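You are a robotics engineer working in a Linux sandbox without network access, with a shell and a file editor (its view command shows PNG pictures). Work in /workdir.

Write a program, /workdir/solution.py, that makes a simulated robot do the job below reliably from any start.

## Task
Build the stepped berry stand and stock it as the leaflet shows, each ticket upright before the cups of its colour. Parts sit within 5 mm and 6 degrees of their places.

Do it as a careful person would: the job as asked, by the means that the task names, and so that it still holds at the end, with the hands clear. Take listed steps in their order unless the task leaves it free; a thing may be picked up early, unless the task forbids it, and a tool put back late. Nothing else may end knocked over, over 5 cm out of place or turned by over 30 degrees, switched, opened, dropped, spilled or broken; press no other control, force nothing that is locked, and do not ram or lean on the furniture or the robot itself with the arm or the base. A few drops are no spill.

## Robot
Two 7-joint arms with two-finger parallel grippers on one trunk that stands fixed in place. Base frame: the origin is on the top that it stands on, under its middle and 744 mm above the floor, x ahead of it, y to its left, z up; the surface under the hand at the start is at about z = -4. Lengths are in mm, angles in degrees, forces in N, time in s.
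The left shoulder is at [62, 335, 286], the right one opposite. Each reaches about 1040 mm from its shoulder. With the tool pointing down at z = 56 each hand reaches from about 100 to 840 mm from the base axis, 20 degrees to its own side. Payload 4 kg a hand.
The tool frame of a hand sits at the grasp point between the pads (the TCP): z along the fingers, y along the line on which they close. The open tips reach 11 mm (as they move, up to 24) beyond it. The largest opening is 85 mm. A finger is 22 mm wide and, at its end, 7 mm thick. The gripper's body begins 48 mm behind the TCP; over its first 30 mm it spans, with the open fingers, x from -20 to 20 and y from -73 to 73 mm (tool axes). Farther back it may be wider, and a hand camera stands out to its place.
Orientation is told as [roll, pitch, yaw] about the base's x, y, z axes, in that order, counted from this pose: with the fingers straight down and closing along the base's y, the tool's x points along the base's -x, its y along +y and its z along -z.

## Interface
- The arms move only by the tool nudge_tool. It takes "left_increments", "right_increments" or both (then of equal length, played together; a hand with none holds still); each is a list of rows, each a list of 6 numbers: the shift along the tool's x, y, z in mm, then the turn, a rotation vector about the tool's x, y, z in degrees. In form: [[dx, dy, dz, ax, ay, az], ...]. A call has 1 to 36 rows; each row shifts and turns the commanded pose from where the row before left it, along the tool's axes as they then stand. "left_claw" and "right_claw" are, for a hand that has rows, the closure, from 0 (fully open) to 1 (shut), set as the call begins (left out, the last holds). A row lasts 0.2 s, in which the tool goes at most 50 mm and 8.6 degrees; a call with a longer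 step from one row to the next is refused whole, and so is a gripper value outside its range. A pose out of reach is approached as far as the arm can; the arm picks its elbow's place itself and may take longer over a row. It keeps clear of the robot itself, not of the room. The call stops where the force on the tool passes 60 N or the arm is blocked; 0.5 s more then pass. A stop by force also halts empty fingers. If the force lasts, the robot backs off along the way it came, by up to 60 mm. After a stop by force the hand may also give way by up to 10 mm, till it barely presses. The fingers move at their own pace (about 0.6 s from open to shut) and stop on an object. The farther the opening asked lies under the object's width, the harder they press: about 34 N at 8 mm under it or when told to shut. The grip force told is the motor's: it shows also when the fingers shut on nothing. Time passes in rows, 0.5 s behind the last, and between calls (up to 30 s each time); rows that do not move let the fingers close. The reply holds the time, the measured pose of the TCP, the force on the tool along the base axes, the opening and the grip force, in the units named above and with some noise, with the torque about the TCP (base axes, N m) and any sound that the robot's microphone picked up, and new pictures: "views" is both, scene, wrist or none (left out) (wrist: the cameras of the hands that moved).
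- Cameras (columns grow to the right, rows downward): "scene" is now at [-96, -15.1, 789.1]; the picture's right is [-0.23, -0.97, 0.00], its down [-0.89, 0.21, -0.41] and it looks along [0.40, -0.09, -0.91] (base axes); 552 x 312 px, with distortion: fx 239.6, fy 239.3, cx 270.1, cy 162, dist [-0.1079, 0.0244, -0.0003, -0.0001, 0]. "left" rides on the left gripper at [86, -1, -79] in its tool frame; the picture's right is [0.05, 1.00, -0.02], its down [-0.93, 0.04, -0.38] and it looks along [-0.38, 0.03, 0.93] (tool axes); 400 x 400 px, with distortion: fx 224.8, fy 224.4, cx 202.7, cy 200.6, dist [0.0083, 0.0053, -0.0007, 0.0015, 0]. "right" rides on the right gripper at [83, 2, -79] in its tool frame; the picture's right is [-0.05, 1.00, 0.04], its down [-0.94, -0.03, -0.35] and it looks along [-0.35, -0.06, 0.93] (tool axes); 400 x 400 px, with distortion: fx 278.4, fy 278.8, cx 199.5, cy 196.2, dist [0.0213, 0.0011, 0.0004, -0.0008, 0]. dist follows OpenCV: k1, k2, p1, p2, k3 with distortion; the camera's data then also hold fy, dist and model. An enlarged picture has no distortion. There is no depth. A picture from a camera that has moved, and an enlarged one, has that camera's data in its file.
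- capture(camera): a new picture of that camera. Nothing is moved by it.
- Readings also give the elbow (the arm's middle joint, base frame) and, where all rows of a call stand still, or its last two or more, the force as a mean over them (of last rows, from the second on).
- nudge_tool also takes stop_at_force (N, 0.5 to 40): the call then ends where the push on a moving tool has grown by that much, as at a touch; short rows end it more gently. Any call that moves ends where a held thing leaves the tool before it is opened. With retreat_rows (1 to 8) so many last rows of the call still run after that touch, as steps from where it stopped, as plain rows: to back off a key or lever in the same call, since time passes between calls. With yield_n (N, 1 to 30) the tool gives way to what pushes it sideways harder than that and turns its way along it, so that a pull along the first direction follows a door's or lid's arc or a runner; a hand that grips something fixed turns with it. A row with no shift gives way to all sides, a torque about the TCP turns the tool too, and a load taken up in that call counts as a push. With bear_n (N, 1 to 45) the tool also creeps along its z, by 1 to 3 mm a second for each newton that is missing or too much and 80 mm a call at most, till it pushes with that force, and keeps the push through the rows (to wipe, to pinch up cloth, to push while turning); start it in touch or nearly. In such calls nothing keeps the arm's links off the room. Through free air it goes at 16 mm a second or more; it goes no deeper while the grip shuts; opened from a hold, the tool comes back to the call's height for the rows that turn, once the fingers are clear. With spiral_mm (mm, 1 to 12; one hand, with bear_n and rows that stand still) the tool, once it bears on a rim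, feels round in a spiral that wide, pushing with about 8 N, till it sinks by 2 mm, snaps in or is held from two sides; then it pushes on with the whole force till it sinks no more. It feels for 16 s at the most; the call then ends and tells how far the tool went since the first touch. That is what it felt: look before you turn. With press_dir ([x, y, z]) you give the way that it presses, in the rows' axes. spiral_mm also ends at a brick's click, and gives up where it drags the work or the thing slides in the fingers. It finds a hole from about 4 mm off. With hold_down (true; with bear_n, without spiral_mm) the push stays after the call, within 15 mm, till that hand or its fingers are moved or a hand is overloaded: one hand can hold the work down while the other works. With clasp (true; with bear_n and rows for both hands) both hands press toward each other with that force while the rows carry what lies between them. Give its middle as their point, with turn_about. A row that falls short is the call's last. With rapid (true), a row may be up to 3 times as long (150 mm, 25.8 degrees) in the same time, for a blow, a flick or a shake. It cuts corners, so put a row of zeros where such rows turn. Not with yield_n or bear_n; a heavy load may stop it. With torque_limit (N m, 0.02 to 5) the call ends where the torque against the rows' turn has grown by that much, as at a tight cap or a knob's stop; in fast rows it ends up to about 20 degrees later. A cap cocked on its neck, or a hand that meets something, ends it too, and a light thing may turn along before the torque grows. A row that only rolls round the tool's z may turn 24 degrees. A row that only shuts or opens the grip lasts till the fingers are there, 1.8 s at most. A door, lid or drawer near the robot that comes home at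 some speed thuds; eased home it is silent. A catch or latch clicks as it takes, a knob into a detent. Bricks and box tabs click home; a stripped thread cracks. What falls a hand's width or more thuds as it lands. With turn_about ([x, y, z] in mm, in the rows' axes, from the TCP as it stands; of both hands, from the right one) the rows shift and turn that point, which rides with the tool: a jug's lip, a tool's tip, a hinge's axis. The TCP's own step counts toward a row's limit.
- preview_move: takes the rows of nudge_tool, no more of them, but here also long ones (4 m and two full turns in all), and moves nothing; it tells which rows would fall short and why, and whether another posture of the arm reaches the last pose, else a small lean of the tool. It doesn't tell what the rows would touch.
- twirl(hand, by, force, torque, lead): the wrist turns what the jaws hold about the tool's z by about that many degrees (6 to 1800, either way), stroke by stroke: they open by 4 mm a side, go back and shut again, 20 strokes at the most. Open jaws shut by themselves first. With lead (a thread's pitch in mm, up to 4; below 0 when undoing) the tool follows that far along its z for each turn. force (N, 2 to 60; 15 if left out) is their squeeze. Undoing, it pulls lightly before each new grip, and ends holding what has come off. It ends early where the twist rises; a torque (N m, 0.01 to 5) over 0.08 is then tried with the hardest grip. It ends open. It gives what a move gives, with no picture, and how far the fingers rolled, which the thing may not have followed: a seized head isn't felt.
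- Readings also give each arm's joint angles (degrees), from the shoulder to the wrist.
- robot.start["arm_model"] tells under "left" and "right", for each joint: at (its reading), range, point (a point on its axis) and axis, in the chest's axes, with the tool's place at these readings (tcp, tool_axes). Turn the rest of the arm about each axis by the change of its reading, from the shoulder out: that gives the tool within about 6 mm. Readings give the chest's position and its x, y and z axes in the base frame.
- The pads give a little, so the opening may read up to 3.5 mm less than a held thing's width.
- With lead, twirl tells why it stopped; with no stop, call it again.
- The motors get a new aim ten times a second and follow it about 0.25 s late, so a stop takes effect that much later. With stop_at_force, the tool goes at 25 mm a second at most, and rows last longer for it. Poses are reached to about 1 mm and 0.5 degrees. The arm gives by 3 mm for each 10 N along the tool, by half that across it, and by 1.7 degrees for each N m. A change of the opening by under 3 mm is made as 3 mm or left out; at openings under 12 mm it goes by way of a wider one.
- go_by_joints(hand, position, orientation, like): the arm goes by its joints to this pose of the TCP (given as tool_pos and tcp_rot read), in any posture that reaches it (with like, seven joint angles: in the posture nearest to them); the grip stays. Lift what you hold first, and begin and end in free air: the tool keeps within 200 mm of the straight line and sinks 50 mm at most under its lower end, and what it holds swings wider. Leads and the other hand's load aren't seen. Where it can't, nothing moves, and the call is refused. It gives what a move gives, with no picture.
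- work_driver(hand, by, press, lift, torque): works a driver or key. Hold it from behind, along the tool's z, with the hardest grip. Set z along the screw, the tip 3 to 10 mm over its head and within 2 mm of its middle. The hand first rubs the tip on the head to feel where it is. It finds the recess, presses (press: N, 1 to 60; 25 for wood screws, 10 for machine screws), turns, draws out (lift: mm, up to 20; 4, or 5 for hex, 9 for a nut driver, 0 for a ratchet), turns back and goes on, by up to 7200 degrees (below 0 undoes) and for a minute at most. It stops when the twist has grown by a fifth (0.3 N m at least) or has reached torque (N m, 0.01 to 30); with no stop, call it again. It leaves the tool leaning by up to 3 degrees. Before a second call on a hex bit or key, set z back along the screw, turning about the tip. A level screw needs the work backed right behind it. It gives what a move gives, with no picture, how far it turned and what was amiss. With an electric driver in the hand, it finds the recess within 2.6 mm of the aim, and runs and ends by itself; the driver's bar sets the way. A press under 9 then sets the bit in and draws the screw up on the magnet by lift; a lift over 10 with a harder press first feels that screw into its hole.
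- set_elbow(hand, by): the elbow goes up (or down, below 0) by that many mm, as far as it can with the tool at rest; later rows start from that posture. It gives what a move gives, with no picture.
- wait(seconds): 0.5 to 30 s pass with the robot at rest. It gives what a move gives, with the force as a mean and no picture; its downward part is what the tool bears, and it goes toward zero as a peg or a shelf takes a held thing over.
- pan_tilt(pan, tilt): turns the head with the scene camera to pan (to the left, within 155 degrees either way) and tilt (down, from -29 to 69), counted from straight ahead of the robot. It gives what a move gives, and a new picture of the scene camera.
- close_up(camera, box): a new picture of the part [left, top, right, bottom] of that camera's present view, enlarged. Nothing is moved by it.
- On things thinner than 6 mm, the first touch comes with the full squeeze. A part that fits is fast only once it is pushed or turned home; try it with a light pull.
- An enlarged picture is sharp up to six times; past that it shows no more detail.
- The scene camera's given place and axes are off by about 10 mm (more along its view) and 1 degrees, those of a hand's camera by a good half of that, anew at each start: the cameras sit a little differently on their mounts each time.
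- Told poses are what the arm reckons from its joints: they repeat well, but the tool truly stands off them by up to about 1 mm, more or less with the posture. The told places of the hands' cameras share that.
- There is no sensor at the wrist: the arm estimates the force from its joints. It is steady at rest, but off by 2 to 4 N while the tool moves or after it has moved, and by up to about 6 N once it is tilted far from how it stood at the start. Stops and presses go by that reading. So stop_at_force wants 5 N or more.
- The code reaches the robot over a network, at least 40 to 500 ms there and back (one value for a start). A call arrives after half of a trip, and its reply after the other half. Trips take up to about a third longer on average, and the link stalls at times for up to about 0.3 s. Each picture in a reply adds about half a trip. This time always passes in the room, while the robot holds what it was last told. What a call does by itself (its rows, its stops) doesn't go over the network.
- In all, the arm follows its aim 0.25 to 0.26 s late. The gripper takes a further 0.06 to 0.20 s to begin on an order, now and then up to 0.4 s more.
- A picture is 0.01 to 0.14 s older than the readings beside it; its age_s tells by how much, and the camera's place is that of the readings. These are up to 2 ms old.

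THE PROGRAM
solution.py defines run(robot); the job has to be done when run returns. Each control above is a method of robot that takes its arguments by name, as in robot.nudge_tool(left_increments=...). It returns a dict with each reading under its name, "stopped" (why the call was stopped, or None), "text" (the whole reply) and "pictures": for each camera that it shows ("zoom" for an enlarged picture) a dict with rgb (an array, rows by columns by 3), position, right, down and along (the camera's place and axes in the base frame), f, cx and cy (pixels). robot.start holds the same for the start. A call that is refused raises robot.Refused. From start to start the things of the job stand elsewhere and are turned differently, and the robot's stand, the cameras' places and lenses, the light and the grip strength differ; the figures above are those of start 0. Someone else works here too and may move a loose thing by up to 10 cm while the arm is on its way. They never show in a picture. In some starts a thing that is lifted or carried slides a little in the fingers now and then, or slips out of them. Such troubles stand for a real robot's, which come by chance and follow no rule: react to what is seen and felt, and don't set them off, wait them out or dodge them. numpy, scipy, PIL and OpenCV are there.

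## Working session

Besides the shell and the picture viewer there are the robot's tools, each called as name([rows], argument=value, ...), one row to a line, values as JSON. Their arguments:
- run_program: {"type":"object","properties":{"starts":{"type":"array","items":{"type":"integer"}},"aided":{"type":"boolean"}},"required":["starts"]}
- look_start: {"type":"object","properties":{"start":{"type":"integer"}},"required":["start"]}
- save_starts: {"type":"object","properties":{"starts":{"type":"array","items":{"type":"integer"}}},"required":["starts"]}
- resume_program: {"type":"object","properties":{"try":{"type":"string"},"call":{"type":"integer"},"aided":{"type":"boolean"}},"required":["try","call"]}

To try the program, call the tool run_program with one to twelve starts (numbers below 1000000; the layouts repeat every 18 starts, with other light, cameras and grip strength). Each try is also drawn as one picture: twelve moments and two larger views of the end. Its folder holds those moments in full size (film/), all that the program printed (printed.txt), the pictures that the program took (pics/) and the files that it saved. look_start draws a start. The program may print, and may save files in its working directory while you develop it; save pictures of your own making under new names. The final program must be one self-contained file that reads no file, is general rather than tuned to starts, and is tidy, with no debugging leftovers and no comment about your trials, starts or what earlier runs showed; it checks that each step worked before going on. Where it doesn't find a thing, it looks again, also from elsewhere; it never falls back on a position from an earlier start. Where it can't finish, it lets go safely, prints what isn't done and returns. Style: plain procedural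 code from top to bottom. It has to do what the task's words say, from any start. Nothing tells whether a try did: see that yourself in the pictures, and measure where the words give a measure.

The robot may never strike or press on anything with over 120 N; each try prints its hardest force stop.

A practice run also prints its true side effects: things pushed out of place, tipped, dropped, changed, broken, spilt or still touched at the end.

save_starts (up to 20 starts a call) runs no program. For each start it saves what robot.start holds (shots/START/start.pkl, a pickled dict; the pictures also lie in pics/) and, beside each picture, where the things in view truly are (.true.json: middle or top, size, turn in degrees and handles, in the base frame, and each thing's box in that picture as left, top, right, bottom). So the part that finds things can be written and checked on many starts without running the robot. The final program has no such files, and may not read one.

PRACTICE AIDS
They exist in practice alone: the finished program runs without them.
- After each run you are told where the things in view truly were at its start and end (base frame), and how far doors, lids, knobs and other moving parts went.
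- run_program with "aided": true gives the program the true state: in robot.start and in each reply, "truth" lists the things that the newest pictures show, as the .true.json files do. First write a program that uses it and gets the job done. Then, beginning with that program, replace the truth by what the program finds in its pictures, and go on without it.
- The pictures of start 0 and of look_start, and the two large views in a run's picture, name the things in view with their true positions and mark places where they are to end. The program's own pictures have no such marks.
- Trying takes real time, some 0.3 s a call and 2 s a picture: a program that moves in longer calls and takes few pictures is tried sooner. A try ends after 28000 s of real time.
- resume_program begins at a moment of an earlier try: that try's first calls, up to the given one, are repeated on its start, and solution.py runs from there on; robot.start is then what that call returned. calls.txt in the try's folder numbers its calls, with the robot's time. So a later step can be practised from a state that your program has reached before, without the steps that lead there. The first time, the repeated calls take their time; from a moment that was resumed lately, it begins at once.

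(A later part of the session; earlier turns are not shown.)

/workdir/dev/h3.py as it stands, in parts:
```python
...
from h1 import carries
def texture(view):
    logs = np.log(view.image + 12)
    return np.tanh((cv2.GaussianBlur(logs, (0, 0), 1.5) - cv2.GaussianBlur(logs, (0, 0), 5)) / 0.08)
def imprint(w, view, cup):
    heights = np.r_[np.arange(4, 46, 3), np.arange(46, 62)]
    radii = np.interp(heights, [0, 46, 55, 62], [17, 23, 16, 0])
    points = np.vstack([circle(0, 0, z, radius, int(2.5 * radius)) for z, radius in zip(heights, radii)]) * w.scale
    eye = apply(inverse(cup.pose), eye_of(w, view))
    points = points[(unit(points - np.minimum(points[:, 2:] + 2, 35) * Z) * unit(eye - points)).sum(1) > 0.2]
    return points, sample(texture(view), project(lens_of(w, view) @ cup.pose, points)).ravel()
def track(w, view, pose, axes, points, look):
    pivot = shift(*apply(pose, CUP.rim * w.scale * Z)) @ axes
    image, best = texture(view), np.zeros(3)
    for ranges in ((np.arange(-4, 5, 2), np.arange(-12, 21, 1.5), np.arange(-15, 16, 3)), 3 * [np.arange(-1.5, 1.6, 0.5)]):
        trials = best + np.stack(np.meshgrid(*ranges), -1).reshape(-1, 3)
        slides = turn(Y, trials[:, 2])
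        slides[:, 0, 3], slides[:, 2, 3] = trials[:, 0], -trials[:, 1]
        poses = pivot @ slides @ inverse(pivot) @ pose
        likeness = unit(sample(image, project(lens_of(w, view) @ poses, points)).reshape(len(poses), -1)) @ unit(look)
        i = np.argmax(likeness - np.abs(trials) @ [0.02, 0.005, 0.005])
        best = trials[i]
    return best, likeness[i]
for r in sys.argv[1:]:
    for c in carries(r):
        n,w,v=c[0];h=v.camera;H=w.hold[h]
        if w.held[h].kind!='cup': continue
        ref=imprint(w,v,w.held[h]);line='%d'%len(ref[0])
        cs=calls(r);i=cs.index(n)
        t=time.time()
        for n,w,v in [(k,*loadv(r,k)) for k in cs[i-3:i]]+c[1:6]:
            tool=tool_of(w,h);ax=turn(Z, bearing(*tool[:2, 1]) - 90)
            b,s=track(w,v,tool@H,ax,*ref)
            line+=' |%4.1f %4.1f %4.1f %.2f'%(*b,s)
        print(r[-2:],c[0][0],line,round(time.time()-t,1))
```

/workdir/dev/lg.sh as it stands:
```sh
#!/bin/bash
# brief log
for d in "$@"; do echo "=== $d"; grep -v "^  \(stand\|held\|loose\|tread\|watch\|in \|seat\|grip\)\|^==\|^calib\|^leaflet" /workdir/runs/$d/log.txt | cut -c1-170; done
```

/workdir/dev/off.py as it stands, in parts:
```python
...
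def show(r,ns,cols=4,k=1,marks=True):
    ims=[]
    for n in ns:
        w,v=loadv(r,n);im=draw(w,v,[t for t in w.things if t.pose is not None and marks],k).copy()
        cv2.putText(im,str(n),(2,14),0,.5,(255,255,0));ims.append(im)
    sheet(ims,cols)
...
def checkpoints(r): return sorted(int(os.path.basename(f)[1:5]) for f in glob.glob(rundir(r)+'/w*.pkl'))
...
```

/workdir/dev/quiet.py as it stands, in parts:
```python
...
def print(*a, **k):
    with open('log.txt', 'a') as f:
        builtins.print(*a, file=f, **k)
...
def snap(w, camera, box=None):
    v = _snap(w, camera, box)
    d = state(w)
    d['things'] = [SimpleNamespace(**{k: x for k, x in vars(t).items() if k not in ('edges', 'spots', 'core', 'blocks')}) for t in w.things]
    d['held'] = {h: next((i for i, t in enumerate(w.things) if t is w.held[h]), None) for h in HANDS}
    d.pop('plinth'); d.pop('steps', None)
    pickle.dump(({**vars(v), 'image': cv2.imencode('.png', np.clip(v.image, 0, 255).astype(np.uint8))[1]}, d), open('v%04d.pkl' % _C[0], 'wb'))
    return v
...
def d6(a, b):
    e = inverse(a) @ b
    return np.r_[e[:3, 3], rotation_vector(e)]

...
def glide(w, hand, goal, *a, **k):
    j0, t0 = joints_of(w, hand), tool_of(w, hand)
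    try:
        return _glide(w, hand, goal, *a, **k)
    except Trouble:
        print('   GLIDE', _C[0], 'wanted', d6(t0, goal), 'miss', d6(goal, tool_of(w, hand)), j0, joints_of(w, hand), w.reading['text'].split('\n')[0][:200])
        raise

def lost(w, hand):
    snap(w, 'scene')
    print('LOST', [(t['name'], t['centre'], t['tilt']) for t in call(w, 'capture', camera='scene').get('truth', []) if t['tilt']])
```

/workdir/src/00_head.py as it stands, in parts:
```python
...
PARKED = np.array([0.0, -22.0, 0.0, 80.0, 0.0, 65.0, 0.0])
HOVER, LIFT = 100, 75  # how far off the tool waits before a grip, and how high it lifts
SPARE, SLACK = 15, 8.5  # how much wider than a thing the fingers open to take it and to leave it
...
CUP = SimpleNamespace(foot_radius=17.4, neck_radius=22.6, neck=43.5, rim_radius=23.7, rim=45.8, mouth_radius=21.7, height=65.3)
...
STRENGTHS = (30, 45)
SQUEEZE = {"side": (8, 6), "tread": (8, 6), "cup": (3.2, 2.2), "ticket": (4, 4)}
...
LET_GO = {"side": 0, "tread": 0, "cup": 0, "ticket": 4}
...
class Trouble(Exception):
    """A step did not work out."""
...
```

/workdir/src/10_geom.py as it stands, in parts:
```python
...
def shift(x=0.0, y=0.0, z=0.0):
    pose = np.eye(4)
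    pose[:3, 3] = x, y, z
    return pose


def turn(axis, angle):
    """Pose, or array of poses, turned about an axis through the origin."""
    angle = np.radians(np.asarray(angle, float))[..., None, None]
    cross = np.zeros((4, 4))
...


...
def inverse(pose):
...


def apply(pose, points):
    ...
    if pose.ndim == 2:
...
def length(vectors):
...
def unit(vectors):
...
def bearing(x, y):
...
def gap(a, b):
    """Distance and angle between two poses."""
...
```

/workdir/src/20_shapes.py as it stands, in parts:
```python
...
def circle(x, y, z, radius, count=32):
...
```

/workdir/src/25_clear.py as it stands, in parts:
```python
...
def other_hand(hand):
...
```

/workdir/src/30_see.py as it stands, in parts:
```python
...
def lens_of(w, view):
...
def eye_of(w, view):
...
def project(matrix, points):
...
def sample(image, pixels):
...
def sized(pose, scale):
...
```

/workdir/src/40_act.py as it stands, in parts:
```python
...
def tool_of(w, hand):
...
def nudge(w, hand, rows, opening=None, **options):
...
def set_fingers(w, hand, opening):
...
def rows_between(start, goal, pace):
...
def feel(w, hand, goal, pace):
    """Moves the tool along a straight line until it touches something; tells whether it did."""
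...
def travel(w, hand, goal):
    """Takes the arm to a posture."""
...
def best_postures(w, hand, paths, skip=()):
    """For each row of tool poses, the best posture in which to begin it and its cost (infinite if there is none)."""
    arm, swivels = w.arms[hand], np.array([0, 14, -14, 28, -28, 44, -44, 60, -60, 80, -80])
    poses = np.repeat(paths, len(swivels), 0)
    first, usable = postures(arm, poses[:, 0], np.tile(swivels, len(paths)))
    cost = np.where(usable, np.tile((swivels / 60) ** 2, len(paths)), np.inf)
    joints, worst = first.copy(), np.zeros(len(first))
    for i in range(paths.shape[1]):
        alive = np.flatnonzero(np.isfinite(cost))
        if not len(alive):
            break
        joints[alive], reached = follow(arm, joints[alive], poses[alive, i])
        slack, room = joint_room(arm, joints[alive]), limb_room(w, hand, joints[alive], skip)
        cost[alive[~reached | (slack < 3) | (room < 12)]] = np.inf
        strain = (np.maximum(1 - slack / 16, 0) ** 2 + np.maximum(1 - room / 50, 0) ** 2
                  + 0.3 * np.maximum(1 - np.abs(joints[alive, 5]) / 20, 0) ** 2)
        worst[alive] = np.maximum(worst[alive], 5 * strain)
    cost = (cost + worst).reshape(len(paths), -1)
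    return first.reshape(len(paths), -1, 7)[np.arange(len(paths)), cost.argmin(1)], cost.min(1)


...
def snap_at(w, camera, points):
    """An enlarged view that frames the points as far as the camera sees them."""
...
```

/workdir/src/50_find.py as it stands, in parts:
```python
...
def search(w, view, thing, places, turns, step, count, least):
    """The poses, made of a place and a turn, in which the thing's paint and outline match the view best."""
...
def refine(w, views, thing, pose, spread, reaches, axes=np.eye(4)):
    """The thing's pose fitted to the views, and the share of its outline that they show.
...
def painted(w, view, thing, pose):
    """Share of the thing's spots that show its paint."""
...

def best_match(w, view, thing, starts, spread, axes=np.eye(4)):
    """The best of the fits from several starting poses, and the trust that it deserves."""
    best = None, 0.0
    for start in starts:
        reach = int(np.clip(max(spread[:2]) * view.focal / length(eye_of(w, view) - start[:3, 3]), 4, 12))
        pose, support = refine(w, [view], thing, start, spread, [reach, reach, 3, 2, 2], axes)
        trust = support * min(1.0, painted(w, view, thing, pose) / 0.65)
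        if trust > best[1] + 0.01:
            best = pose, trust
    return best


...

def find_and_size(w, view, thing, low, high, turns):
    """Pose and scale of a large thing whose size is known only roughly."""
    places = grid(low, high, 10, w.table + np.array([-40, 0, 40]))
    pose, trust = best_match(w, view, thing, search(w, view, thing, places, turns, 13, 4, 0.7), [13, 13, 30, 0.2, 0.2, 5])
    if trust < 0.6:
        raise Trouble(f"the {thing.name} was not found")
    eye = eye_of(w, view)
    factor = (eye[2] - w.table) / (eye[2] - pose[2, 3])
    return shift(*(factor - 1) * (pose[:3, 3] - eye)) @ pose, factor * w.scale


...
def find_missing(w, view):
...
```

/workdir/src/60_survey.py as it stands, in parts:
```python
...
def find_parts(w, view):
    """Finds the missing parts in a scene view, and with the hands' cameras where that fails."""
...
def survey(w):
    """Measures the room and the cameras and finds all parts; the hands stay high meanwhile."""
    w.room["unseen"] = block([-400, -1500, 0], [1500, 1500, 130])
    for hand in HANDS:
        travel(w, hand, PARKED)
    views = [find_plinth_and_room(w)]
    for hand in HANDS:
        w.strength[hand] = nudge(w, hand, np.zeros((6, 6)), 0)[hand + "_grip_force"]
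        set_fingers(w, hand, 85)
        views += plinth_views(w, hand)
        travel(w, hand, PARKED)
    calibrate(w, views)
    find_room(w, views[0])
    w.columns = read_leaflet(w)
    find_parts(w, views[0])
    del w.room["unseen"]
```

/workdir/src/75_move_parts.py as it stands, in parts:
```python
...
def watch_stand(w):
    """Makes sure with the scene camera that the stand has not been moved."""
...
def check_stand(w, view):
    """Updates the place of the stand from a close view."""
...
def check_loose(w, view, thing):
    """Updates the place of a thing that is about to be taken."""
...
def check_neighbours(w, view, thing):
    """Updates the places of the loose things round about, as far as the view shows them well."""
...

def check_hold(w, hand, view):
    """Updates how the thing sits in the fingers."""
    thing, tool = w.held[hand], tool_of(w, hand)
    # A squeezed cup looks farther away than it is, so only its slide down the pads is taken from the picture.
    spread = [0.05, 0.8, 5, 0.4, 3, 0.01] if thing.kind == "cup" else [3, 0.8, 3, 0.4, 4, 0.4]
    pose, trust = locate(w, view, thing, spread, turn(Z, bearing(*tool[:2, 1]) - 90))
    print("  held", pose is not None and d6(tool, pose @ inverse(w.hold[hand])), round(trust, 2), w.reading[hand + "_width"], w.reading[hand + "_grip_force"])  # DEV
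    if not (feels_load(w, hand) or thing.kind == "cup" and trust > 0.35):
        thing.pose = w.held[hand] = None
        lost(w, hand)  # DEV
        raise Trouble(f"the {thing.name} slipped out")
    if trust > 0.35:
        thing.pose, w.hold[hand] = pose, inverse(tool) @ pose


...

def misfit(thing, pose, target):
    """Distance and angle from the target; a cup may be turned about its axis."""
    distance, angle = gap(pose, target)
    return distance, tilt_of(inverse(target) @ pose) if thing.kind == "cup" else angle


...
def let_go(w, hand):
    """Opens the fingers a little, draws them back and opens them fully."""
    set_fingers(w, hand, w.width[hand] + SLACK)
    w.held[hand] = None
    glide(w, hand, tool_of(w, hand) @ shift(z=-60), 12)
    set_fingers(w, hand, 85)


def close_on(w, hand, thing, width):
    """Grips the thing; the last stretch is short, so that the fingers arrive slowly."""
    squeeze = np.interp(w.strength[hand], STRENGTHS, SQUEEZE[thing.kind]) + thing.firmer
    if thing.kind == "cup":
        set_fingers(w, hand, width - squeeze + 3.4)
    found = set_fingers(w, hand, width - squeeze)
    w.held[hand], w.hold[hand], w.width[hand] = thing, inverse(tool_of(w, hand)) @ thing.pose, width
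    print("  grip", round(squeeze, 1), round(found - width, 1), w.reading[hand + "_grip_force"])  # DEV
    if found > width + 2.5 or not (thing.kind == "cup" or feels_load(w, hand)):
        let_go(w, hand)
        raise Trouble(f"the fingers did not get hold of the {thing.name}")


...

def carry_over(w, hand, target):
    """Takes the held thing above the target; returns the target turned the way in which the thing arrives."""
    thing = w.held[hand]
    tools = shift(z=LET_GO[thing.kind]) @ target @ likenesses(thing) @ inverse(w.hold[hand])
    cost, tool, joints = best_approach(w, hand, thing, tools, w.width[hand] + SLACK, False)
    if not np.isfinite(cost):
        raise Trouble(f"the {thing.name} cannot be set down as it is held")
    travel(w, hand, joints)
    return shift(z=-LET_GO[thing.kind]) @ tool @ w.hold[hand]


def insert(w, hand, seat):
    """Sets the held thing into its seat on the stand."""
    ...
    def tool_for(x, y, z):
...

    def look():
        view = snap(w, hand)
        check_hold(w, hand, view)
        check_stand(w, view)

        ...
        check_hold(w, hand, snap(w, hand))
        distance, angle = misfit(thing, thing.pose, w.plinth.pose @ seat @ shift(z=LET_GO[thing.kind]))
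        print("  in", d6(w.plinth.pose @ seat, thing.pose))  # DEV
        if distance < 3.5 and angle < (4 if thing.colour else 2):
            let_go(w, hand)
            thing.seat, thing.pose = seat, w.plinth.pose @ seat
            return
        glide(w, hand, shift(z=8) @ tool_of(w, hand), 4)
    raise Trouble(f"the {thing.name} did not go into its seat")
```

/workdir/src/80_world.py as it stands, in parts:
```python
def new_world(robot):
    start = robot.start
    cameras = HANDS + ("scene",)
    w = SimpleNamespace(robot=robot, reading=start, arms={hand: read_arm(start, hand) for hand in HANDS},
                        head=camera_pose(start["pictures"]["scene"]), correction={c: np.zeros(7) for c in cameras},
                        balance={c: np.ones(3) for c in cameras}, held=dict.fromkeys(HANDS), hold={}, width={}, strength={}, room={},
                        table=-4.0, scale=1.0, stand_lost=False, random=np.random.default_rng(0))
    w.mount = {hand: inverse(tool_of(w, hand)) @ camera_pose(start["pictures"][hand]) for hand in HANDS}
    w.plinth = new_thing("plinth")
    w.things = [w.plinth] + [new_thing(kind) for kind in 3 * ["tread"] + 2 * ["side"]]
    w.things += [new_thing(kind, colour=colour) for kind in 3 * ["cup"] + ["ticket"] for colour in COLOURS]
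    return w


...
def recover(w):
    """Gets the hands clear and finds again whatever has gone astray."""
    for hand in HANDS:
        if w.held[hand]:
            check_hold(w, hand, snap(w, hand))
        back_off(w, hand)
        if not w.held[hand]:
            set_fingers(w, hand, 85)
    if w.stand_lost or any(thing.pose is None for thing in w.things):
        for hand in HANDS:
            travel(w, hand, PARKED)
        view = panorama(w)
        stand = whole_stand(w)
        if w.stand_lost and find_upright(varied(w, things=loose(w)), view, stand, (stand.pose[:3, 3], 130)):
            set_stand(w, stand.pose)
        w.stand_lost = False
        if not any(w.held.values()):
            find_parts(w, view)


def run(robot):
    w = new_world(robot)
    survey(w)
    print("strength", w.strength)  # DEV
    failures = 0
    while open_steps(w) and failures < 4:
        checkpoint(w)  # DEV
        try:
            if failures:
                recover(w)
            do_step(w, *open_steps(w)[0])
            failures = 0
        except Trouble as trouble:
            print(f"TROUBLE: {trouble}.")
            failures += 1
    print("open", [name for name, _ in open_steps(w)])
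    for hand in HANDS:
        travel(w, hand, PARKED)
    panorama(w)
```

```bash
cd /workdir && cat > dev/ed.py <<'E'
def sub(f,a,b,n=1):
    f='/workdir/src/'+f;s=open(f).read();assert s.count(a)>=1,(f,a);open(f,'w').write(s.replace(a,b) if n==0 else s.replace(a,b,n))
def cut(f,a,b,new):
    f='/workdir/src/'+f;s=open(f).read();i=s.index(a);j=s.index(b,i+1) if b else len(s);open(f,'w').write(s[:i]+new+s[j:])
E
python3 - <<'E'
import sys;sys.path.insert(0,'dev')
from ed import *
f='50_find.py'
cut(f,'def best_match','def find_and_size','''def settle(w, view, thing, start, spread, axes=np.eye(4)):
    reach = int(np.clip(max(spread[:2]) * view.focal / length(eye_of(w, view) - start[:3, 3]), 4, 12))
    return refine(w, [view], thing, start, spread, [reach, reach, 3, 2, 2], axes)


def best_match(w, view, thing, starts, spread):
    """The best of the fits from several starting poses, and the trust that its outline and paint deserve."""
    fits = [settle(w, view, thing, start, spread) for start in starts]
    fits = [(pose, support * min(1.0, painted(w, view, thing, pose) / 0.65)) for pose, support in fits]
    return max(fits, key=lambda pair: pair[1], default=(None, 0.0))


def locate(w, view, thing, spread, axes=np.eye(4)):
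    """Pose and support of a thing that stands within a few spreads of where it is expected."""
    middle = shift(*apply(sized(thing.pose, w.scale), thing.spots.mean(0))) @ axes
    axis = np.argmax(spread[3:])
    turns = middle @ turn(np.eye(3)[axis], np.arange(-3, 4) * spread[3 + axis]) @ inverse(middle) @ thing.pose
    steps = [np.arange(-round(1.5 * reach), round(1.5 * reach) + 1) * 2.5 * (reach > 1) for reach in spread[:3]]
    places = np.unique(np.stack(np.meshgrid(*steps), -1).reshape(-1, 3), axis=0) @ axes[:3, :3].T
    expected = refine(w, [view], thing, thing.pose, spread, [4, 3, 2, 2], axes)
    starts = [thing.pose] + search(w, view, thing, places, turns, 2.5, 3, 0.0)
    best = max((settle(w, view, thing, start, spread, axes) for start in starts), key=lambda pair: pair[1])
    return best if best[1] > expected[1] + 0.06 else expected


''')
sub('40_act.py','cost = np.where(usable, np.tile((swivels / 60) ** 2, len(paths)), np.inf)','cost = np.where(usable, np.tile((swivels / 60) ** 2, len(paths)) + (first[:, 0] / 115) ** 6, np.inf)')
sub('60_survey.py','''        w.strength[hand] = nudge(w, hand, np.zeros((6, 6)), 0)[hand + "_grip_force"]
''','''        w.strength = max(w.strength, nudge(w, hand, np.zeros((12, 6)), 0)[hand + "_grip_force"])
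        print("strength", w.reading[hand + "_grip_force"])  # DEV
''')
sub('80_world.py','hold={}, width={}, strength={},','hold={}, grasp={}, strength=0.0,')
sub('80_world.py','''    print("strength", w.strength)  # DEV
''','')
f='75_move_parts.py'
cut(f,'def check_hold','def misfit','''def texture(view):
    logs = np.log(view.image + 12)
    return np.tanh((cv2.GaussianBlur(logs, (0, 0), 1.5) - cv2.GaussianBlur(logs, (0, 0), 5)) / 0.08)


def imprint(w, view, cup):
    """Points on the near side of a cup and the pattern that they show."""
    heights = np.r_[np.arange(4, 46, 3), np.arange(46, 62)]
    radii = np.interp(heights, [0, CUP.rim, 55, 62], [CUP.foot_radius, CUP.neck_radius, 16, 0])
    points = np.vstack([circle(0, 0, z, radius, int(2.5 * radius)) for z, radius in zip(heights, radii)]) * w.scale
    eye = apply(inverse(cup.pose), eye_of(w, view))
    points = points[(unit(points - np.minimum(points[:, 2:] + 2, 35) * Z) * unit(eye - points)).sum(1) > 0.2]
    return points, sample(texture(view), project(lens_of(w, view) @ cup.pose, points)).ravel()


def track_cup(w, view, pose, axes, points, pattern):
    """The slid and swung pose in which a cup shows its imprint best, and how well it does."""
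    pivot = shift(*apply(pose, CUP.rim * w.scale * Z)) @ axes
    image, slide = texture(view), np.zeros(3)
    for ranges in ((np.arange(-6, 7, 2), np.arange(-12, 21, 1.5), np.arange(-18, 19, 3)), 3 * [np.arange(-1.5, 1.6, 0.5)]):
        slides = slide + np.stack(np.meshgrid(*ranges), -1).reshape(-1, 3)
        poses = turn(Y, slides[:, 2])
        poses[:, 0, 3], poses[:, 2, 3] = slides[:, 0], -slides[:, 1]
        poses = pivot @ poses @ inverse(pivot) @ pose
        match = unit(sample(image, project(lens_of(w, view) @ poses, points)).reshape(len(poses), -1)) @ unit(pattern)
        best = np.argmax(match - np.abs(slides) @ [0.02, 0.005, 0.005])
        slide = slides[best]
    return poses[best], match[best]


def track_board(w, view, thing, pose, axes, doubtful):
    """The pose of a held flat part, and whether it has slid from the expected one.

    The hand's camera sees it nearly edge-on, so a slide is measured with the scene camera as well.
    """
    steady, support = refine(w, [view], thing, pose, [0.4, 0.8, 0.3, 0.3, 0.15, 0.3], [3, 2, 2], axes)
    spread = [3, 0.8, 3, 0.4, 4, 0.4]
    slid, better = locate(w, view, thing, spread, axes)
    print("  board", round(support, 2), round(better, 2), end="")  # DEV
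    if better < 0.4 or better < support + 0.05 or gap(slid, steady)[0] < 2.5 and support > 0.65 and not doubtful:
        return steady, False
    if thing.kind != "tread":
        around = snap_at(w, "scene", apply(slid, thing.edges[:, :3] * 1.3))
        slid = refine(w, [view, around], thing, slid, spread, [8, 5, 3, 2, 2], axes)[0]
    return slid, True


def feels_load(w, hand):
    force, opening = w.reading[hand + "_grip_force"], w.reading[hand + "_width"]
    return force > 0.9 if w.held[hand].kind == "cup" else force > 3 and opening > w.grasp[hand].width - 3


def check_hold(w, hand, view, doubtful=False):
    """Updates how the thing sits in the fingers."""
    thing, tool, grasp = w.held[hand], tool_of(w, hand), w.grasp[hand]
    axes, there = turn(Z, bearing(*tool[:2, 1]) - 90), feels_load(w, hand)
    if thing.kind == "cup":
        pose, match = track_cup(w, view, tool @ grasp.hold, axes, *grasp.imprint)
        print("  match", round(match, 2), end="")  # DEV
        if match > 0.33:
            thing.pose, there = pose, True
    elif there:
        thing.pose, slid = track_board(w, view, thing, tool @ grasp.hold, axes, doubtful)
        if slid:
            print(" SLID", end="")  # DEV
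            grasp.hold = inverse(tool) @ thing.pose
    print("  held", d6(tool, thing.pose @ inverse(w.hold[hand])), w.reading[hand + "_width"], w.reading[hand + "_grip_force"])  # DEV
    w.hold[hand] = inverse(tool) @ thing.pose
    if not there:
        thing.pose = w.held[hand] = None
        lost(w, hand)  # DEV
        raise Trouble(f"the {thing.name} slipped out")


''')
sub(f,'w.width[hand] + SLACK','w.grasp[hand].width + SLACK',0)
cut(f,'def close_on','def carry_over','''def close_on(w, hand, thing, width, firmer=0.0):
    """Grips the thing. A cup is thin, so the fingers' last stretch is short and they arrive slowly."""
    opening = width - np.interp(w.strength, STRENGTHS, SQUEEZE[thing.kind]) - firmer
    if thing.kind == "cup":
        set_fingers(w, hand, opening + 3.6)
    found = set_fingers(w, hand, opening)
    w.held[hand], w.hold[hand] = thing, inverse(tool_of(w, hand)) @ thing.pose
    w.grasp[hand] = SimpleNamespace(width=width, hold=w.hold[hand])
    print("  grip", round(opening - width, 1), round(found - width, 1), w.reading[hand + "_grip_force"])  # DEV
    if found > width + 2.5 or not (thing.kind == "cup" or feels_load(w, hand)):
        let_go(w, hand)
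        raise Trouble(f"the fingers did not get hold of the {thing.name}")


def raise_load(w, hand, goal, pace, rest=1):
    nudge(w, hand, np.vstack([rows_between(tool_of(w, hand), goal, pace), np.zeros((rest, 6))]))
    check_hold(w, hand, snap(w, hand))
    if gap(tool_of(w, hand), goal)[0] > 3:
        glide(w, hand, goal, pace)


def take_cup(w, hand, cup, width):
    """Finds the lightest grip in which the cup does not slide when it is lifted a little."""
    tool, pose = tool_of(w, hand), cup.pose
    pose = shift(*-tool[:3, 1] * apply(inverse(tool) @ pose, CUP.rim * Z)[1]) @ pose
    for firmer in np.arange(5) * 0.3:
        cup.pose = pose
        close_on(w, hand, cup, width, firmer)
        w.grasp[hand].imprint = imprint(w, snap(w, hand), cup)
        raise_load(w, hand, shift(z=6) @ tool, 6, 10)
        if cup.pose[2, 3] > pose[2, 3] + 4.6:
            return
        nudge(w, hand, rows_between(tool_of(w, hand), tool, 3))
    let_go(w, hand)
    raise Trouble(f"the {cup.name} slides in the fingers")


def pick(w, thing, plan):
    hand, width = plan.hand, plan.grip.width
    grip = inverse(thing.pose) @ plan.tool
    travel(w, other_hand(hand), PARKED)
    travel(w, hand, plan.joints)
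    view = snap(w, hand)
    check_loose(w, view, thing)
    check_neighbours(w, view, thing)
    try:
        glide(w, hand, thing.pose @ grip @ shift(z=-60), 10, width + SPARE)
        for short in (28, 0):
            check_loose(w, snap(w, hand), thing)
            if feel(w, hand, thing.pose @ grip @ shift(z=-short), 5):
                raise Trouble(f"the fingers met something beside the {thing.name}")
        check_loose(w, snap(w, hand), thing)
    except Trouble:
        glide(w, hand, plan.tool @ shift(z=-HOVER), 12)
        raise
    thing.home, tool = thing.pose, tool_of(w, hand)
    (take_cup if thing.kind == "cup" else close_on)(w, hand, thing, width)
    thing.sunk = 0
    raise_load(w, hand, shift(z=LIFT) @ tool, 8)


''')
cut(f,'    def look():','    raise Trouble(f"the {thing.name} did not go','''    def look(doubtful=False):
        view = snap(w, hand)
        check_hold(w, hand, view, doubtful)
        check_stand(w, view)

    watch_stand(w)
    look()
    for attempt, (x, y) in enumerate(((0, 0), (0, 0), (0, 0.8), (0, -0.8), (1.4, 0), (-1.4, 0), (1.2, 1), (-1.2, -1), (1.2, -1),
                                      (-1.2, 1), (2.8, 0), (-2.8, 0))):
        glide(w, hand, tool_for(x, y, entry + 10), 8)
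        look(attempt == 1)
        for height in (6, 3):
            glide(w, hand, tool_for(x, y, entry + height), 4)
        feel(w, hand, tool_for(x, y, LET_GO[thing.kind] - 1), 2.5)
        check_hold(w, hand, snap(w, hand))
        distance, angle = misfit(thing, thing.pose, w.plinth.pose @ seat @ shift(z=LET_GO[thing.kind]))
        print("  in", d6(w.plinth.pose @ seat, thing.pose))  # DEV
        if distance < 0.42 * (entry - LET_GO[thing.kind]) and angle < (5 if thing.colour else 2.5):
            let_go(w, hand)
            thing.seat, thing.pose = seat, w.plinth.pose @ seat
            return
        glide(w, hand, shift(z=8) @ tool_of(w, hand), 4)
''')
sub('80_world.py','''        if not any(w.held.values()):
            find_parts(w, view)
''','''        print("missing", find_missing(w, view))
''')
E
dev/build.sh dev/quiet.py
```

```text
(no output)
```

run_program(starts=[1,3,7,8,9,10,11,12], aided=true)

```text
start 1: the program ran to its end; ended at 580 s after 407 calls; force stops 0; side effects: none; picture: runs/020_start1/film.png
truly, at the start (base frame, mm): grooved plinth middle [323.0, -140.0, 7.0], turned 13.0 degrees; stepped side middle [459.0, 112.0, 51.0], turned 94.0 degrees; stepped side middle [506.0, 116.0, 51.0], turned 94.0 degrees; cup tread middle [131.0, 145.0, -3.0], turned -84.0 degrees; cup tread middle [270.0, 125.0, -3.0], turned -66.0 degrees; cup tread middle [366.0, 202.0, -3.0], turned -78.0 degrees; cranberry cup middle [541.0, -188.0, 22.0], turned 81.0 degrees; cranberry cup middle [433.0, -444.0, 22.0], turned 171.0 degrees; cranberry cup middle [228.0, -596.0, 22.0], turned -173.0 degrees; cranberry ticket middle [536.0, -380.0, 14.0], turned -85.0 degrees; blueberry cup middle [272.0, -333.0, 22.0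], turned 169.0 degrees; blueberry cup middle [320.0, -533.0, 22.0], turned -99.0 degrees; blueberry cup middle [625.0, -427.0, 22.0], turned 10.0 degrees; blueberry ticket middle [530.0, -310.0, 14.0], turned 95.0 degrees; gooseberry cup middle [442.0, -379.0, 22.0], turned -29.0 degrees; gooseberry cup middle [282.0, -401.0, 22.0], turned 88.0 degrees
truly, at the end (base frame, mm): grooved plinth middle [323.0, -140.0, 7.0], turned 13.0 degrees; stepped side middle [435.0, -104.0, 51.0], turned 103.0 degrees; stepped side middle [206.0, -156.0, 51.0], turned 103.0 degrees; cup tread middle [307.0, -69.0, 96.0], turned -167.0 degrees; cup tread middle [320.0, -130.0, 66.0], turned -167.0 degrees; cup tread middle [335.0, -191.0, 36.0], turned 13.0 degrees; cranberry cup middle [265.0, -206.0, 65.0], turned 54.0 degrees; cranberry cup middle [433.0, -444.0, 22.0], turned 172.0 degrees; cranberry cup middle [253.0, -146.0, 95.0], turned -60.0 degrees; cranberry ticket middle [536.0, -380.0, 14.0], turned -85.0 degrees; blueberry cup middle [272.0, -333.0, 22.0], turned 169.0 degrees; blueberry cup middle [320.0, -533.0, 22.0], turned -99.0 degrees; blueberry cup middle [625.0, -427.0, 22.0], turned 10.0 degrees; blueberry ticket middle [530.0, -310.0, 14.0], turned 95.0 degrees; gooseberry cup middle [442.0, -379.0, 22.0], turned -29.0 degrees; gooseberry cup middle [282.0, -401.0, 22.0], turned 88.0 degrees

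start 3: the program ran to its end; ended at 724 s after 383 calls; force stops 0; side effects: none; picture: runs/020_start3/film.png
truly, at the start (base frame, mm): grooved plinth middle [305.0, -252.0, 14.0], turned 178.0 degrees; stepped side middle [532.0, 79.0, 63.0], turned 77.0 degrees; stepped side middle [585.0, 67.0, 63.0], turned 77.0 degrees; cup tread middle [174.0, 109.0, 2.0], turned 84.0 degrees; cup tread middle [314.0, 65.0, 2.0], turned -95.0 degrees; cup tread middle [421.0, 105.0, 2.0], turned -92.0 degrees; cranberry cup middle [-36.0, -458.0, 31.0], turned 92.0 degrees; cranberry cup middle [88.0, -450.0, 31.0], turned -148.0 degrees; cranberry cup middle [312.0, -590.0, 31.0], turned -139.0 degrees; cranberry ticket middle [399.0, -539.0, 21.0], turned -98.0 degrees; blueberry cup middle [372.0, -736.0, 31.0], turned 28.0 degrees; blueberry cup middle [84.0, -595.0, 31.0], turned -106.0 degrees; blueberry cup middle [531.0, -567.0, 31.0], turned -6.0 degrees; blueberry ticket middle [410.0, -461.0, 21.0], turned 82.0 degrees; gooseberry cup middle [219.0, -526.0, 31.0], turned 14.0 degrees; gooseberry cup middle [341.0, -461.0, 31.0], turned 49.0 degrees
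truly, at the end (base frame, mm): grooved plinth middle [305.0, -252.0, 14.0], turned 178.0 degrees; stepped side middle [172.0, -259.0, 63.0], turned -92.0 degrees; stepped side middle [437.0, -269.0, 63.0], turned -92.0 degrees; cup tread middle [302.0, -334.0, 115.0], turned -2.0 degrees; cup tread middle [305.0, -264.0, 81.0], turned -2.0 degrees; cup tread middle [308.0, -193.0, 46.0], turned -2.0 degrees; cranberry cup middle [383.0, -267.0, 113.0], turned -80.0 degrees; cranberry cup middle [387.0, -196.0, 79.0], turned -21.0 degrees; cranberry ticket middle [399.0, -539.0, 21.0], turned -98.0 degrees; blueberry cup middle [372.0, -736.0, 31.0], turned 28.0 degrees; blueberry cup middle [531.0, -567.0, 31.0], turned -6.0 degrees; blueberry ticket middle [410.0, -461.0, 21.0], turned 82.0 degrees; gooseberry cup middle [219.0, -526.0, 31.0], turned 14.0 degrees; gooseberry cup middle [341.0, -461.0, 31.0], turned 49.0 degrees; gooseberry cup middle [238.0, -452.0, 31.0], turned -3.0 degrees; gooseberry ticket middle [388.0, -618.0, 21.0], turned 82.0 degrees

start 7: the program ran to its end; ended at 762 s after 455 calls; force stops 0; side effects: none; picture: runs/020_start7/film.png
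truly, at the start (base frame, mm): grooved plinth middle [368.0, -36.0, 8.0], turned -97.0 degrees; stepped side middle [560.0, 278.0, 58.0], turned 63.0 degrees; stepped side middle [608.0, 254.0, 58.0], turned 63.0 degrees; cup tread middle [201.0, 293.0, -3.0], turned 81.0 degrees; cup tread middle [319.0, 358.0, -3.0], turned -102.0 degrees; cup tread middle [445.0, 294.0, -3.0], turned -105.0 degrees; cranberry cup middle [177.0, -87.0, 26.0], turned 75.0 degrees; cranberry cup middle [353.0, -294.0, 26.0], turned -91.0 degrees; cranberry cup middle [265.0, -329.0, 26.0], turned 169.0 degrees; cranberry ticket middle [439.0, -354.0, 16.0], turned -98.0 degrees; blueberry cup middle [531.0, -306.0, 26.0], turned 112.0 degrees; blueberry cup middle [609.0, -430.0, 26.0], turned 5.0 degrees; blueberry cup middle [174.0, -217.0, 26.0], turned 99.0 degrees; blueberry ticket middle [427.0, -433.0, 16.0], turned 82.0 degrees; gooseberry cup middle [147.0, 110.0, 26.0], turned -50.0 degrees; gooseberry cup middle [154.0, -368.0, 26.0], turned 163.0 degrees
truly, at the end (base frame, mm): grooved plinth middle [368.0, -37.0, 8.0], turned -97.0 degrees; stepped side middle [397.0, 94.0, 58.0], turned -7.0 degrees; stepped side middle [364.0, -170.0, 58.0], turned -7.0 degrees; cup tread middle [451.0, -47.0, 110.0], turned 83.0 degrees; cup tread middle [380.0, -39.0, 76.0], turned -97.0 degrees; cup tread middle [310.0, -30.0, 41.0], turned 83.0 degrees; cranberry cup middle [391.0, 40.0, 109.0], turned 107.0 degrees; cranberry cup middle [241.0, -245.0, 26.0], turned -98.0 degrees; cranberry cup middle [320.0, 50.0, 74.0], turned -148.0 degrees; cranberry ticket middle [439.0, -354.0, 16.0], turned -98.0 degrees; blueberry cup middle [531.0, -306.0, 26.0], turned 112.0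 degrees; blueberry cup middle [609.0, -430.0, 26.0], turned 5.0 degrees; blueberry cup middle [174.0, -217.0, 26.0], turned 99.0 degrees; blueberry ticket middle [427.0, -433.0, 16.0], turned 82.0 degrees; gooseberry cup middle [147.0, 110.0, 26.0], turned -50.0 degrees; gooseberry cup middle [154.0, -368.0, 26.0], turned 163.0 degrees

start 8: the program ran to its end; ended at 876 s after 536 calls; force stops 0; side effects: bs blueberry0 broken; picture: runs/020_start8/film.png
truly, at the start (base frame, mm): grooved plinth middle [396.0, 38.0, 14.0], turned -21.0 degrees; stepped side middle [576.0, 355.0, 56.0], turned 73.0 degrees; stepped side middle [620.0, 342.0, 56.0], turned 73.0 degrees; cup tread middle [207.0, 398.0, 4.0], turned -121.0 degrees; cup tread middle [373.0, 366.0, 4.0], turned -96.0 degrees; cup tread middle [474.0, 421.0, 4.0], turned -109.0 degrees; cranberry cup middle [166.0, -338.0, 28.0], turned -75.0 degrees; cranberry cup middle [576.0, -322.0, 28.0], turned -45.0 degrees; cranberry cup middle [375.0, -246.0, 28.0], turned -57.0 degrees; cranberry ticket middle [446.0, -271.0, 20.0], turned -96.0 degrees; blueberry cup middle [111.0, 93.0, 28.0], turned -148.0 degrees; blueberry cup middle [341.0, -196.0, 28.0], turned -163.0 degrees; blueberry cup middle [297.0, -364.0, 28.0], turned -156.0 degrees; blueberry ticket middle [439.0, -339.0, 20.0], turned 84.0 degrees; gooseberry cup middle [209.0, 136.0, 28.0], turned -40.0 degrees; gooseberry cup middle [255.0, -217.0, 28.0], turned 61.0 degrees
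truly, at the end (base frame, mm): grooved plinth middle [396.0, 38.0, 14.0], turned -21.0 degrees; stepped side middle [507.0, 7.0, 56.0], turned 69.0 degrees; stepped side middle [293.0, 88.0, 56.0], turned 69.0 degrees; cup tread middle [421.0, 105.0, 101.0], turned 159.0 degrees; cup tread middle [378.0, -9.0, 42.0], turned 159.0 degrees; cup tread middle [400.0, 47.0, 71.0], turned 159.0 degrees; cranberry cup middle [357.0, 129.0, 129.0], turned -155.0 degrees; cranberry cup middle [314.0, 14.0, 70.0], turned 14.0 degrees; cranberry cup middle [335.0, 72.0, 100.0], turned 22.0 degrees; cranberry ticket middle [446.0, -271.0, 20.0], turned -96.0 degrees; blueberry cup middle [110.0, 92.0, 28.0], turned -148.0 degrees; blueberry cup middle [378.0, -8.0, 70.0], turned 115.0 degrees; blueberry cup middle [399.0, 46.0, 100.0], turned -175.0 degrees; blueberry ticket middle [439.0, -339.0, 20.0], turned 84.0 degrees; gooseberry cup middle [209.0, 136.0, 28.0], turned -40.0 degrees; gooseberry cup middle [255.0, -217.0, 28.0], turned 61.0 degrees

start 9: the program crashed; ended at 131 s after 64 calls; force stops 0; side effects: none; picture: runs/020_start9/film.png
truly, at the start (base frame, mm): grooved plinth middle [294.0, 150.0, 14.0], turned -90.0 degrees; stepped side middle [496.0, 464.0, 61.0], turned 102.0 degrees; stepped side middle [545.0, 474.0, 61.0], turned 102.0 degrees; cup tread middle [118.0, 518.0, 4.0], turned -139.0 degrees; cup tread middle [286.0, 525.0, 4.0], turned -93.0 degrees; cup tread middle [387.0, 523.0, 4.0], turned -99.0 degrees; cranberry cup middle [123.0, 87.0, 30.0], turned -117.0 degrees; cranberry cup middle [217.0, -112.0, 30.0], turned -162.0 degrees; cranberry cup middle [567.0, -165.0, 30.0], turned -98.0 degrees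; cranberry ticket middle [416.0, -132.0, 21.0], turned -91.0 degrees; blueberry cup middle [307.0, -75.0, 30.0], turned -162.0 degrees; blueberry cup middle [530.0, -277.0, 30.0], turned -33.0 degrees; blueberry cup middle [212.0, -281.0, 30.0], turned -98.0 degrees; blueberry ticket middle [417.0, -58.0, 21.0], turned 89.0 degrees; gooseberry cup middle [247.0, -216.0, 30.0], turned -10.0 degrees; gooseberry cup middle [524.0, -39.0, 30.0], turned -6.0 degrees
truly, at the end (base frame, mm): grooved plinth middle [294.0, 150.0, 14.0], turned -90.0 degrees; stepped side middle [496.0, 464.0, 61.0], turned 102.0 degrees; stepped side middle [545.0, 474.0, 61.0], turned 102.0 degrees; cup tread middle [118.0, 518.0, 4.0], turned -139.0 degrees; cup tread middle [286.0, 525.0, 4.0], turned -93.0 degrees; cup tread middle [387.0, 523.0, 4.0], turned -99.0 degrees; cranberry cup middle [123.0, 87.0, 30.0], turned -117.0 degrees; cranberry cup middle [217.0, -112.0, 30.0], turned -162.0 degrees; cranberry cup middle [567.0, -165.0, 30.0], turned -98.0 degrees; cranberry ticket middle [416.0, -132.0, 21.0], turned -91.0 degrees; blueberry cup middle [307.0, -75.0, 30.0], turned -162.0 degrees; blueberry cup middle [530.0, -277.0, 30.0], turned -33.0 degrees; blueberry cup middle [212.0, -281.0, 30.0], turned -98.0 degrees; blueberry ticket middle [417.0, -58.0, 21.0], turned 89.0 degrees; gooseberry cup middle [247.0, -216.0, 30.0], turned -10.0 degrees; gooseberry cup middle [524.0, -39.0, 30.0], turned -6.0 degrees
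Traceback (most recent call last):
  File "solution.py", line 1575, in run
    survey(w)
    ~~~~~~^^^
  File "solution.py", line 1133, in survey
    find_room(w, views[0])
    ~~~~~~~~~^^^^^^^^^^^^^
  File "solution.py", line 965, in find_room
    pose, size = find_and_size(plain, view, leaflet, [380, -450], [800, 450], turn(Z, np.arange(-118, -61, 2)) @ turn(X, LEAFLET.slope))
                 ~~~~~~~~~~~~~^^^^^^^^^^^^^^^^^^^^^^^^^^^^^^^^^^^^^^^^^^^^^^^^^^^^^^^^^^^^^^^^^^^^^^^^^^^^^^^^^^^^^^^^^^^^^^^^^^^^^^^^^^
  File "solution.py", line 944, in find_and_size
    raise Trouble(f"the {thing.name} was not found")
<run_path>.Trouble: the leaflet was not found

start 10: the program ran to its end; ended at 222 s after 152 calls; force stops 0; side effects: none; picture: runs/020_start10/film.png
truly, at the start (base frame, mm): grooved plinth middle [374.0, -105.0, 16.0], turned -78.0 degrees; stepped side middle [456.0, 248.0, 64.0], turned 101.0 degrees; stepped side middle [507.0, 258.0, 64.0], turned 101.0 degrees; cup tread middle [115.0, 92.0, 5.0], turned 121.0 degrees; cup tread middle [234.0, 224.0, 5.0], turned -82.0 degrees; cup tread middle [367.0, 239.0, 5.0], turned -68.0 degrees; cranberry cup middle [451.0, -568.0, 33.0], turned -15.0 degrees; cranberry cup middle [518.0, -462.0, 33.0], turned 169.0 degrees; cranberry cup middle [606.0, -226.0, 33.0], turned 162.0 degrees; cranberry ticket middle [589.0, -382.0, 23.0], turned -79.0 degrees; blueberry cup middle [195.0, -328.0, 33.0], turned 38.0 degrees; blueberry cup middle [171.0, -253.0, 33.0], turned 73.0 degrees; blueberry cup middle [350.0, -455.0, 33.0], turned -50.0 degrees; blueberry ticket middle [574.0, -308.0, 23.0], turned 101.0 degrees; gooseberry cup middle [370.0, -334.0, 33.0], turned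 168.0 degrees; gooseberry cup middle [481.0, -286.0, 33.0], turned 135.0 degrees
truly, at the end (base frame, mm): grooved plinth middle [374.0, -105.0, 16.0], turned -78.0 degrees; stepped side middle [460.0, 231.0, 70.0], turned 102.0 degrees; stepped side middle [358.0, 22.0, 64.0], turned 12.0 degrees; cup tread middle [115.0, 92.0, 5.0], turned 121.0 degrees; cup tread middle [234.0, 224.0, 5.0], turned -82.0 degrees; cup tread middle [367.0, 239.0, 5.0], turned -68.0 degrees; cranberry cup middle [451.0, -568.0, 33.0], turned -15.0 degrees; cranberry cup middle [518.0, -462.0, 33.0], turned 169.0 degrees; cranberry cup middle [606.0, -226.0, 33.0], turned 162.0 degrees; cranberry ticket middle [589.0, -382.0, 23.0], turned -79.0 degrees; blueberry cup middle [195.0, -328.0, 33.0], turned 38.0 degrees; blueberry cup middle [171.0, -253.0, 33.0], turned 73.0 degrees; blueberry cup middle [350.0, -455.0, 33.0], turned -50.0 degrees; blueberry ticket middle [574.0, -308.0, 23.0], turned 101.0 degrees; gooseberry cup middle [370.0, -334.0, 33.0], turned 168.0 degrees; gooseberry cup middle [481.0, -286.0, 33.0], turned 135.0 degrees

start 11: the program ran to its end; ended at 900 s after 595 calls; force stops 0; side effects: none; picture: runs/020_start11/film.png
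truly, at the start (base frame, mm): grooved plinth middle [374.0, 52.0, 16.0], turned -93.0 degrees; stepped side middle [582.0, 306.0, 60.0], turned 59.0 degrees; stepped side middle [623.0, 281.0, 60.0], turned 59.0 degrees; cup tread middle [236.0, 362.0, 6.0], turned -109.0 degrees; cup tread middle [388.0, 347.0, 6.0], turned -100.0 degrees; cup tread middle [483.0, 353.0, 6.0], turned -98.0 degrees; cranberry cup middle [183.0, 77.0, 31.0], turned -113.0 degrees; cranberry cup middle [506.0, -227.0, 31.0], turned -33.0 degrees; cranberry cup middle [186.0, -325.0, 31.0], turned -126.0 degrees; cranberry ticket middle [430.0, -301.0, 23.0], turned -100.0 degrees; blueberry cup middle [267.0, -185.0, 31.0], turned -115.0 degrees; blueberry cup middle [560.0, -334.0, 31.0], turned 47.0 degrees; blueberry ticket middle [417.0, -372.0, 23.0], turned 80.0 degrees; gooseberry cup middle [128.0, -223.0, 31.0], turned 66.0 degrees; gooseberry cup middle [525.0, -67.0, 31.0], turned 157.0 degrees; gooseberry cup middle [260.0, -442.0, 31.0], turned -28.0 degrees
truly, at the end (base frame, mm): grooved plinth middle [375.0, 52.0, 16.0], turned -93.0 degrees; stepped side middle [380.0, -68.0, 60.0], turned -3.0 degrees; stepped side middle [391.0, 171.0, 60.0], turned -3.0 degrees; cup tread middle [450.0, 48.0, 107.0], turned -93.0 degrees; cup tread middle [386.0, 52.0, 76.0], turned -93.0 degrees; cup tread middle [322.0, 55.0, 46.0], turned 87.0 degrees; cranberry cup middle [390.0, 123.0, 106.0], turned 165.0 degrees; cranberry cup middle [327.0, 127.0, 75.0], turned -26.0 degrees; cranberry cup middle [453.0, 120.0, 137.0], turned -159.0 degrees; cranberry ticket middle [272.0, 129.0, 40.0], turned 87.0 degrees; blueberry cup middle [322.0, 55.0, 75.0], turned 163.0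 degrees; blueberry cup middle [386.0, 51.0, 106.0], turned 15.0 degrees; blueberry cup middle [450.0, 49.0, 137.0], turned 4.0 degrees; blueberry ticket middle [269.0, 57.0, 40.0], turned -93.0 degrees; gooseberry cup middle [383.0, -19.0, 106.0], turned -127.0 degrees; gooseberry cup middle [318.0, -17.0, 75.0], turned 154.0 degrees

start 12: the program ran to its end; ended at 1046 s after 598 calls; force stops 0; side effects: none; picture: runs/020_start12/film.png
truly, at the start (base frame, mm): grooved plinth middle [335.0, 50.0, 10.0], turned -105.0 degrees; stepped side middle [551.0, 316.0, 56.0], turned 84.0 degrees; stepped side middle [600.0, 311.0, 56.0], turned 84.0 degrees; cup tread middle [177.0, 515.0, 0.0], turned -128.0 degrees; cup tread middle [379.0, 365.0, 0.0], turned -93.0 degrees; cup tread middle [483.0, 355.0, 0.0], turned -102.0 degrees; cranberry cup middle [333.0, -142.0, 26.0], turned -136.0 degrees; cranberry cup middle [258.0, -155.0, 26.0], turned -162.0 degrees; cranberry cup middle [309.0, -238.0, 26.0], turned -119.0 degrees; cranberry ticket middle [405.0, -269.0, 17.0], turned -102.0 degrees; blueberry cup middle [287.0, -390.0, 26.0], turned 159.0 degrees; blueberry cup middle [484.0, -136.0, 26.0], turned 129.0 degrees; blueberry cup middle [517.0, -69.0, 26.0], turned -51.0 degrees; blueberry ticket middle [389.0, -341.0, 17.0], turned 78.0 degrees; gooseberry cup middle [169.0, -248.0, 26.0], turned -176.0 degrees; gooseberry cup middle [105.0, -21.0, 26.0], turned 151.0 degrees
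truly, at the end (base frame, mm): grooved plinth middle [335.0, 50.0, 10.0], turned -105.0 degrees; stepped side middle [315.0, -72.0, 56.0], turned -15.0 degrees; stepped side middle [377.0, 166.0, 56.0], turned -15.0 degrees; cup tread middle [346.0, 48.0, 72.0], turned 76.0 degrees; cup tread middle [282.0, 64.0, 41.0], turned -105.0 degrees; cup tread middle [410.0, 31.0, 104.0], turned 76.0 degrees; cranberry cup middle [428.0, 102.0, 134.0], turned -81.0 degrees; cranberry cup middle [300.0, 136.0, 71.0], turned -157.0 degrees; cranberry cup middle [364.0, 120.0, 103.0], turned -84.0 degrees; cranberry ticket middle [251.0, 149.0, 35.0], turned 75.0 degrees; blueberry cup middle [408.0, 32.0, 134.0], turned 174.0 degrees; blueberry cup middle [283.0, 65.0, 71.0], turned 155.0 degrees; blueberry cup middle [346.0, 48.0, 103.0], turned -55.0 degrees; blueberry ticket middle [232.0, 79.0, 35.0], turned -105.0 degrees; gooseberry cup middle [392.0, -40.0, 134.0], turned 119.0 degrees; gooseberry cup middle [327.0, -24.0, 103.0], turned 6.0 degrees
```

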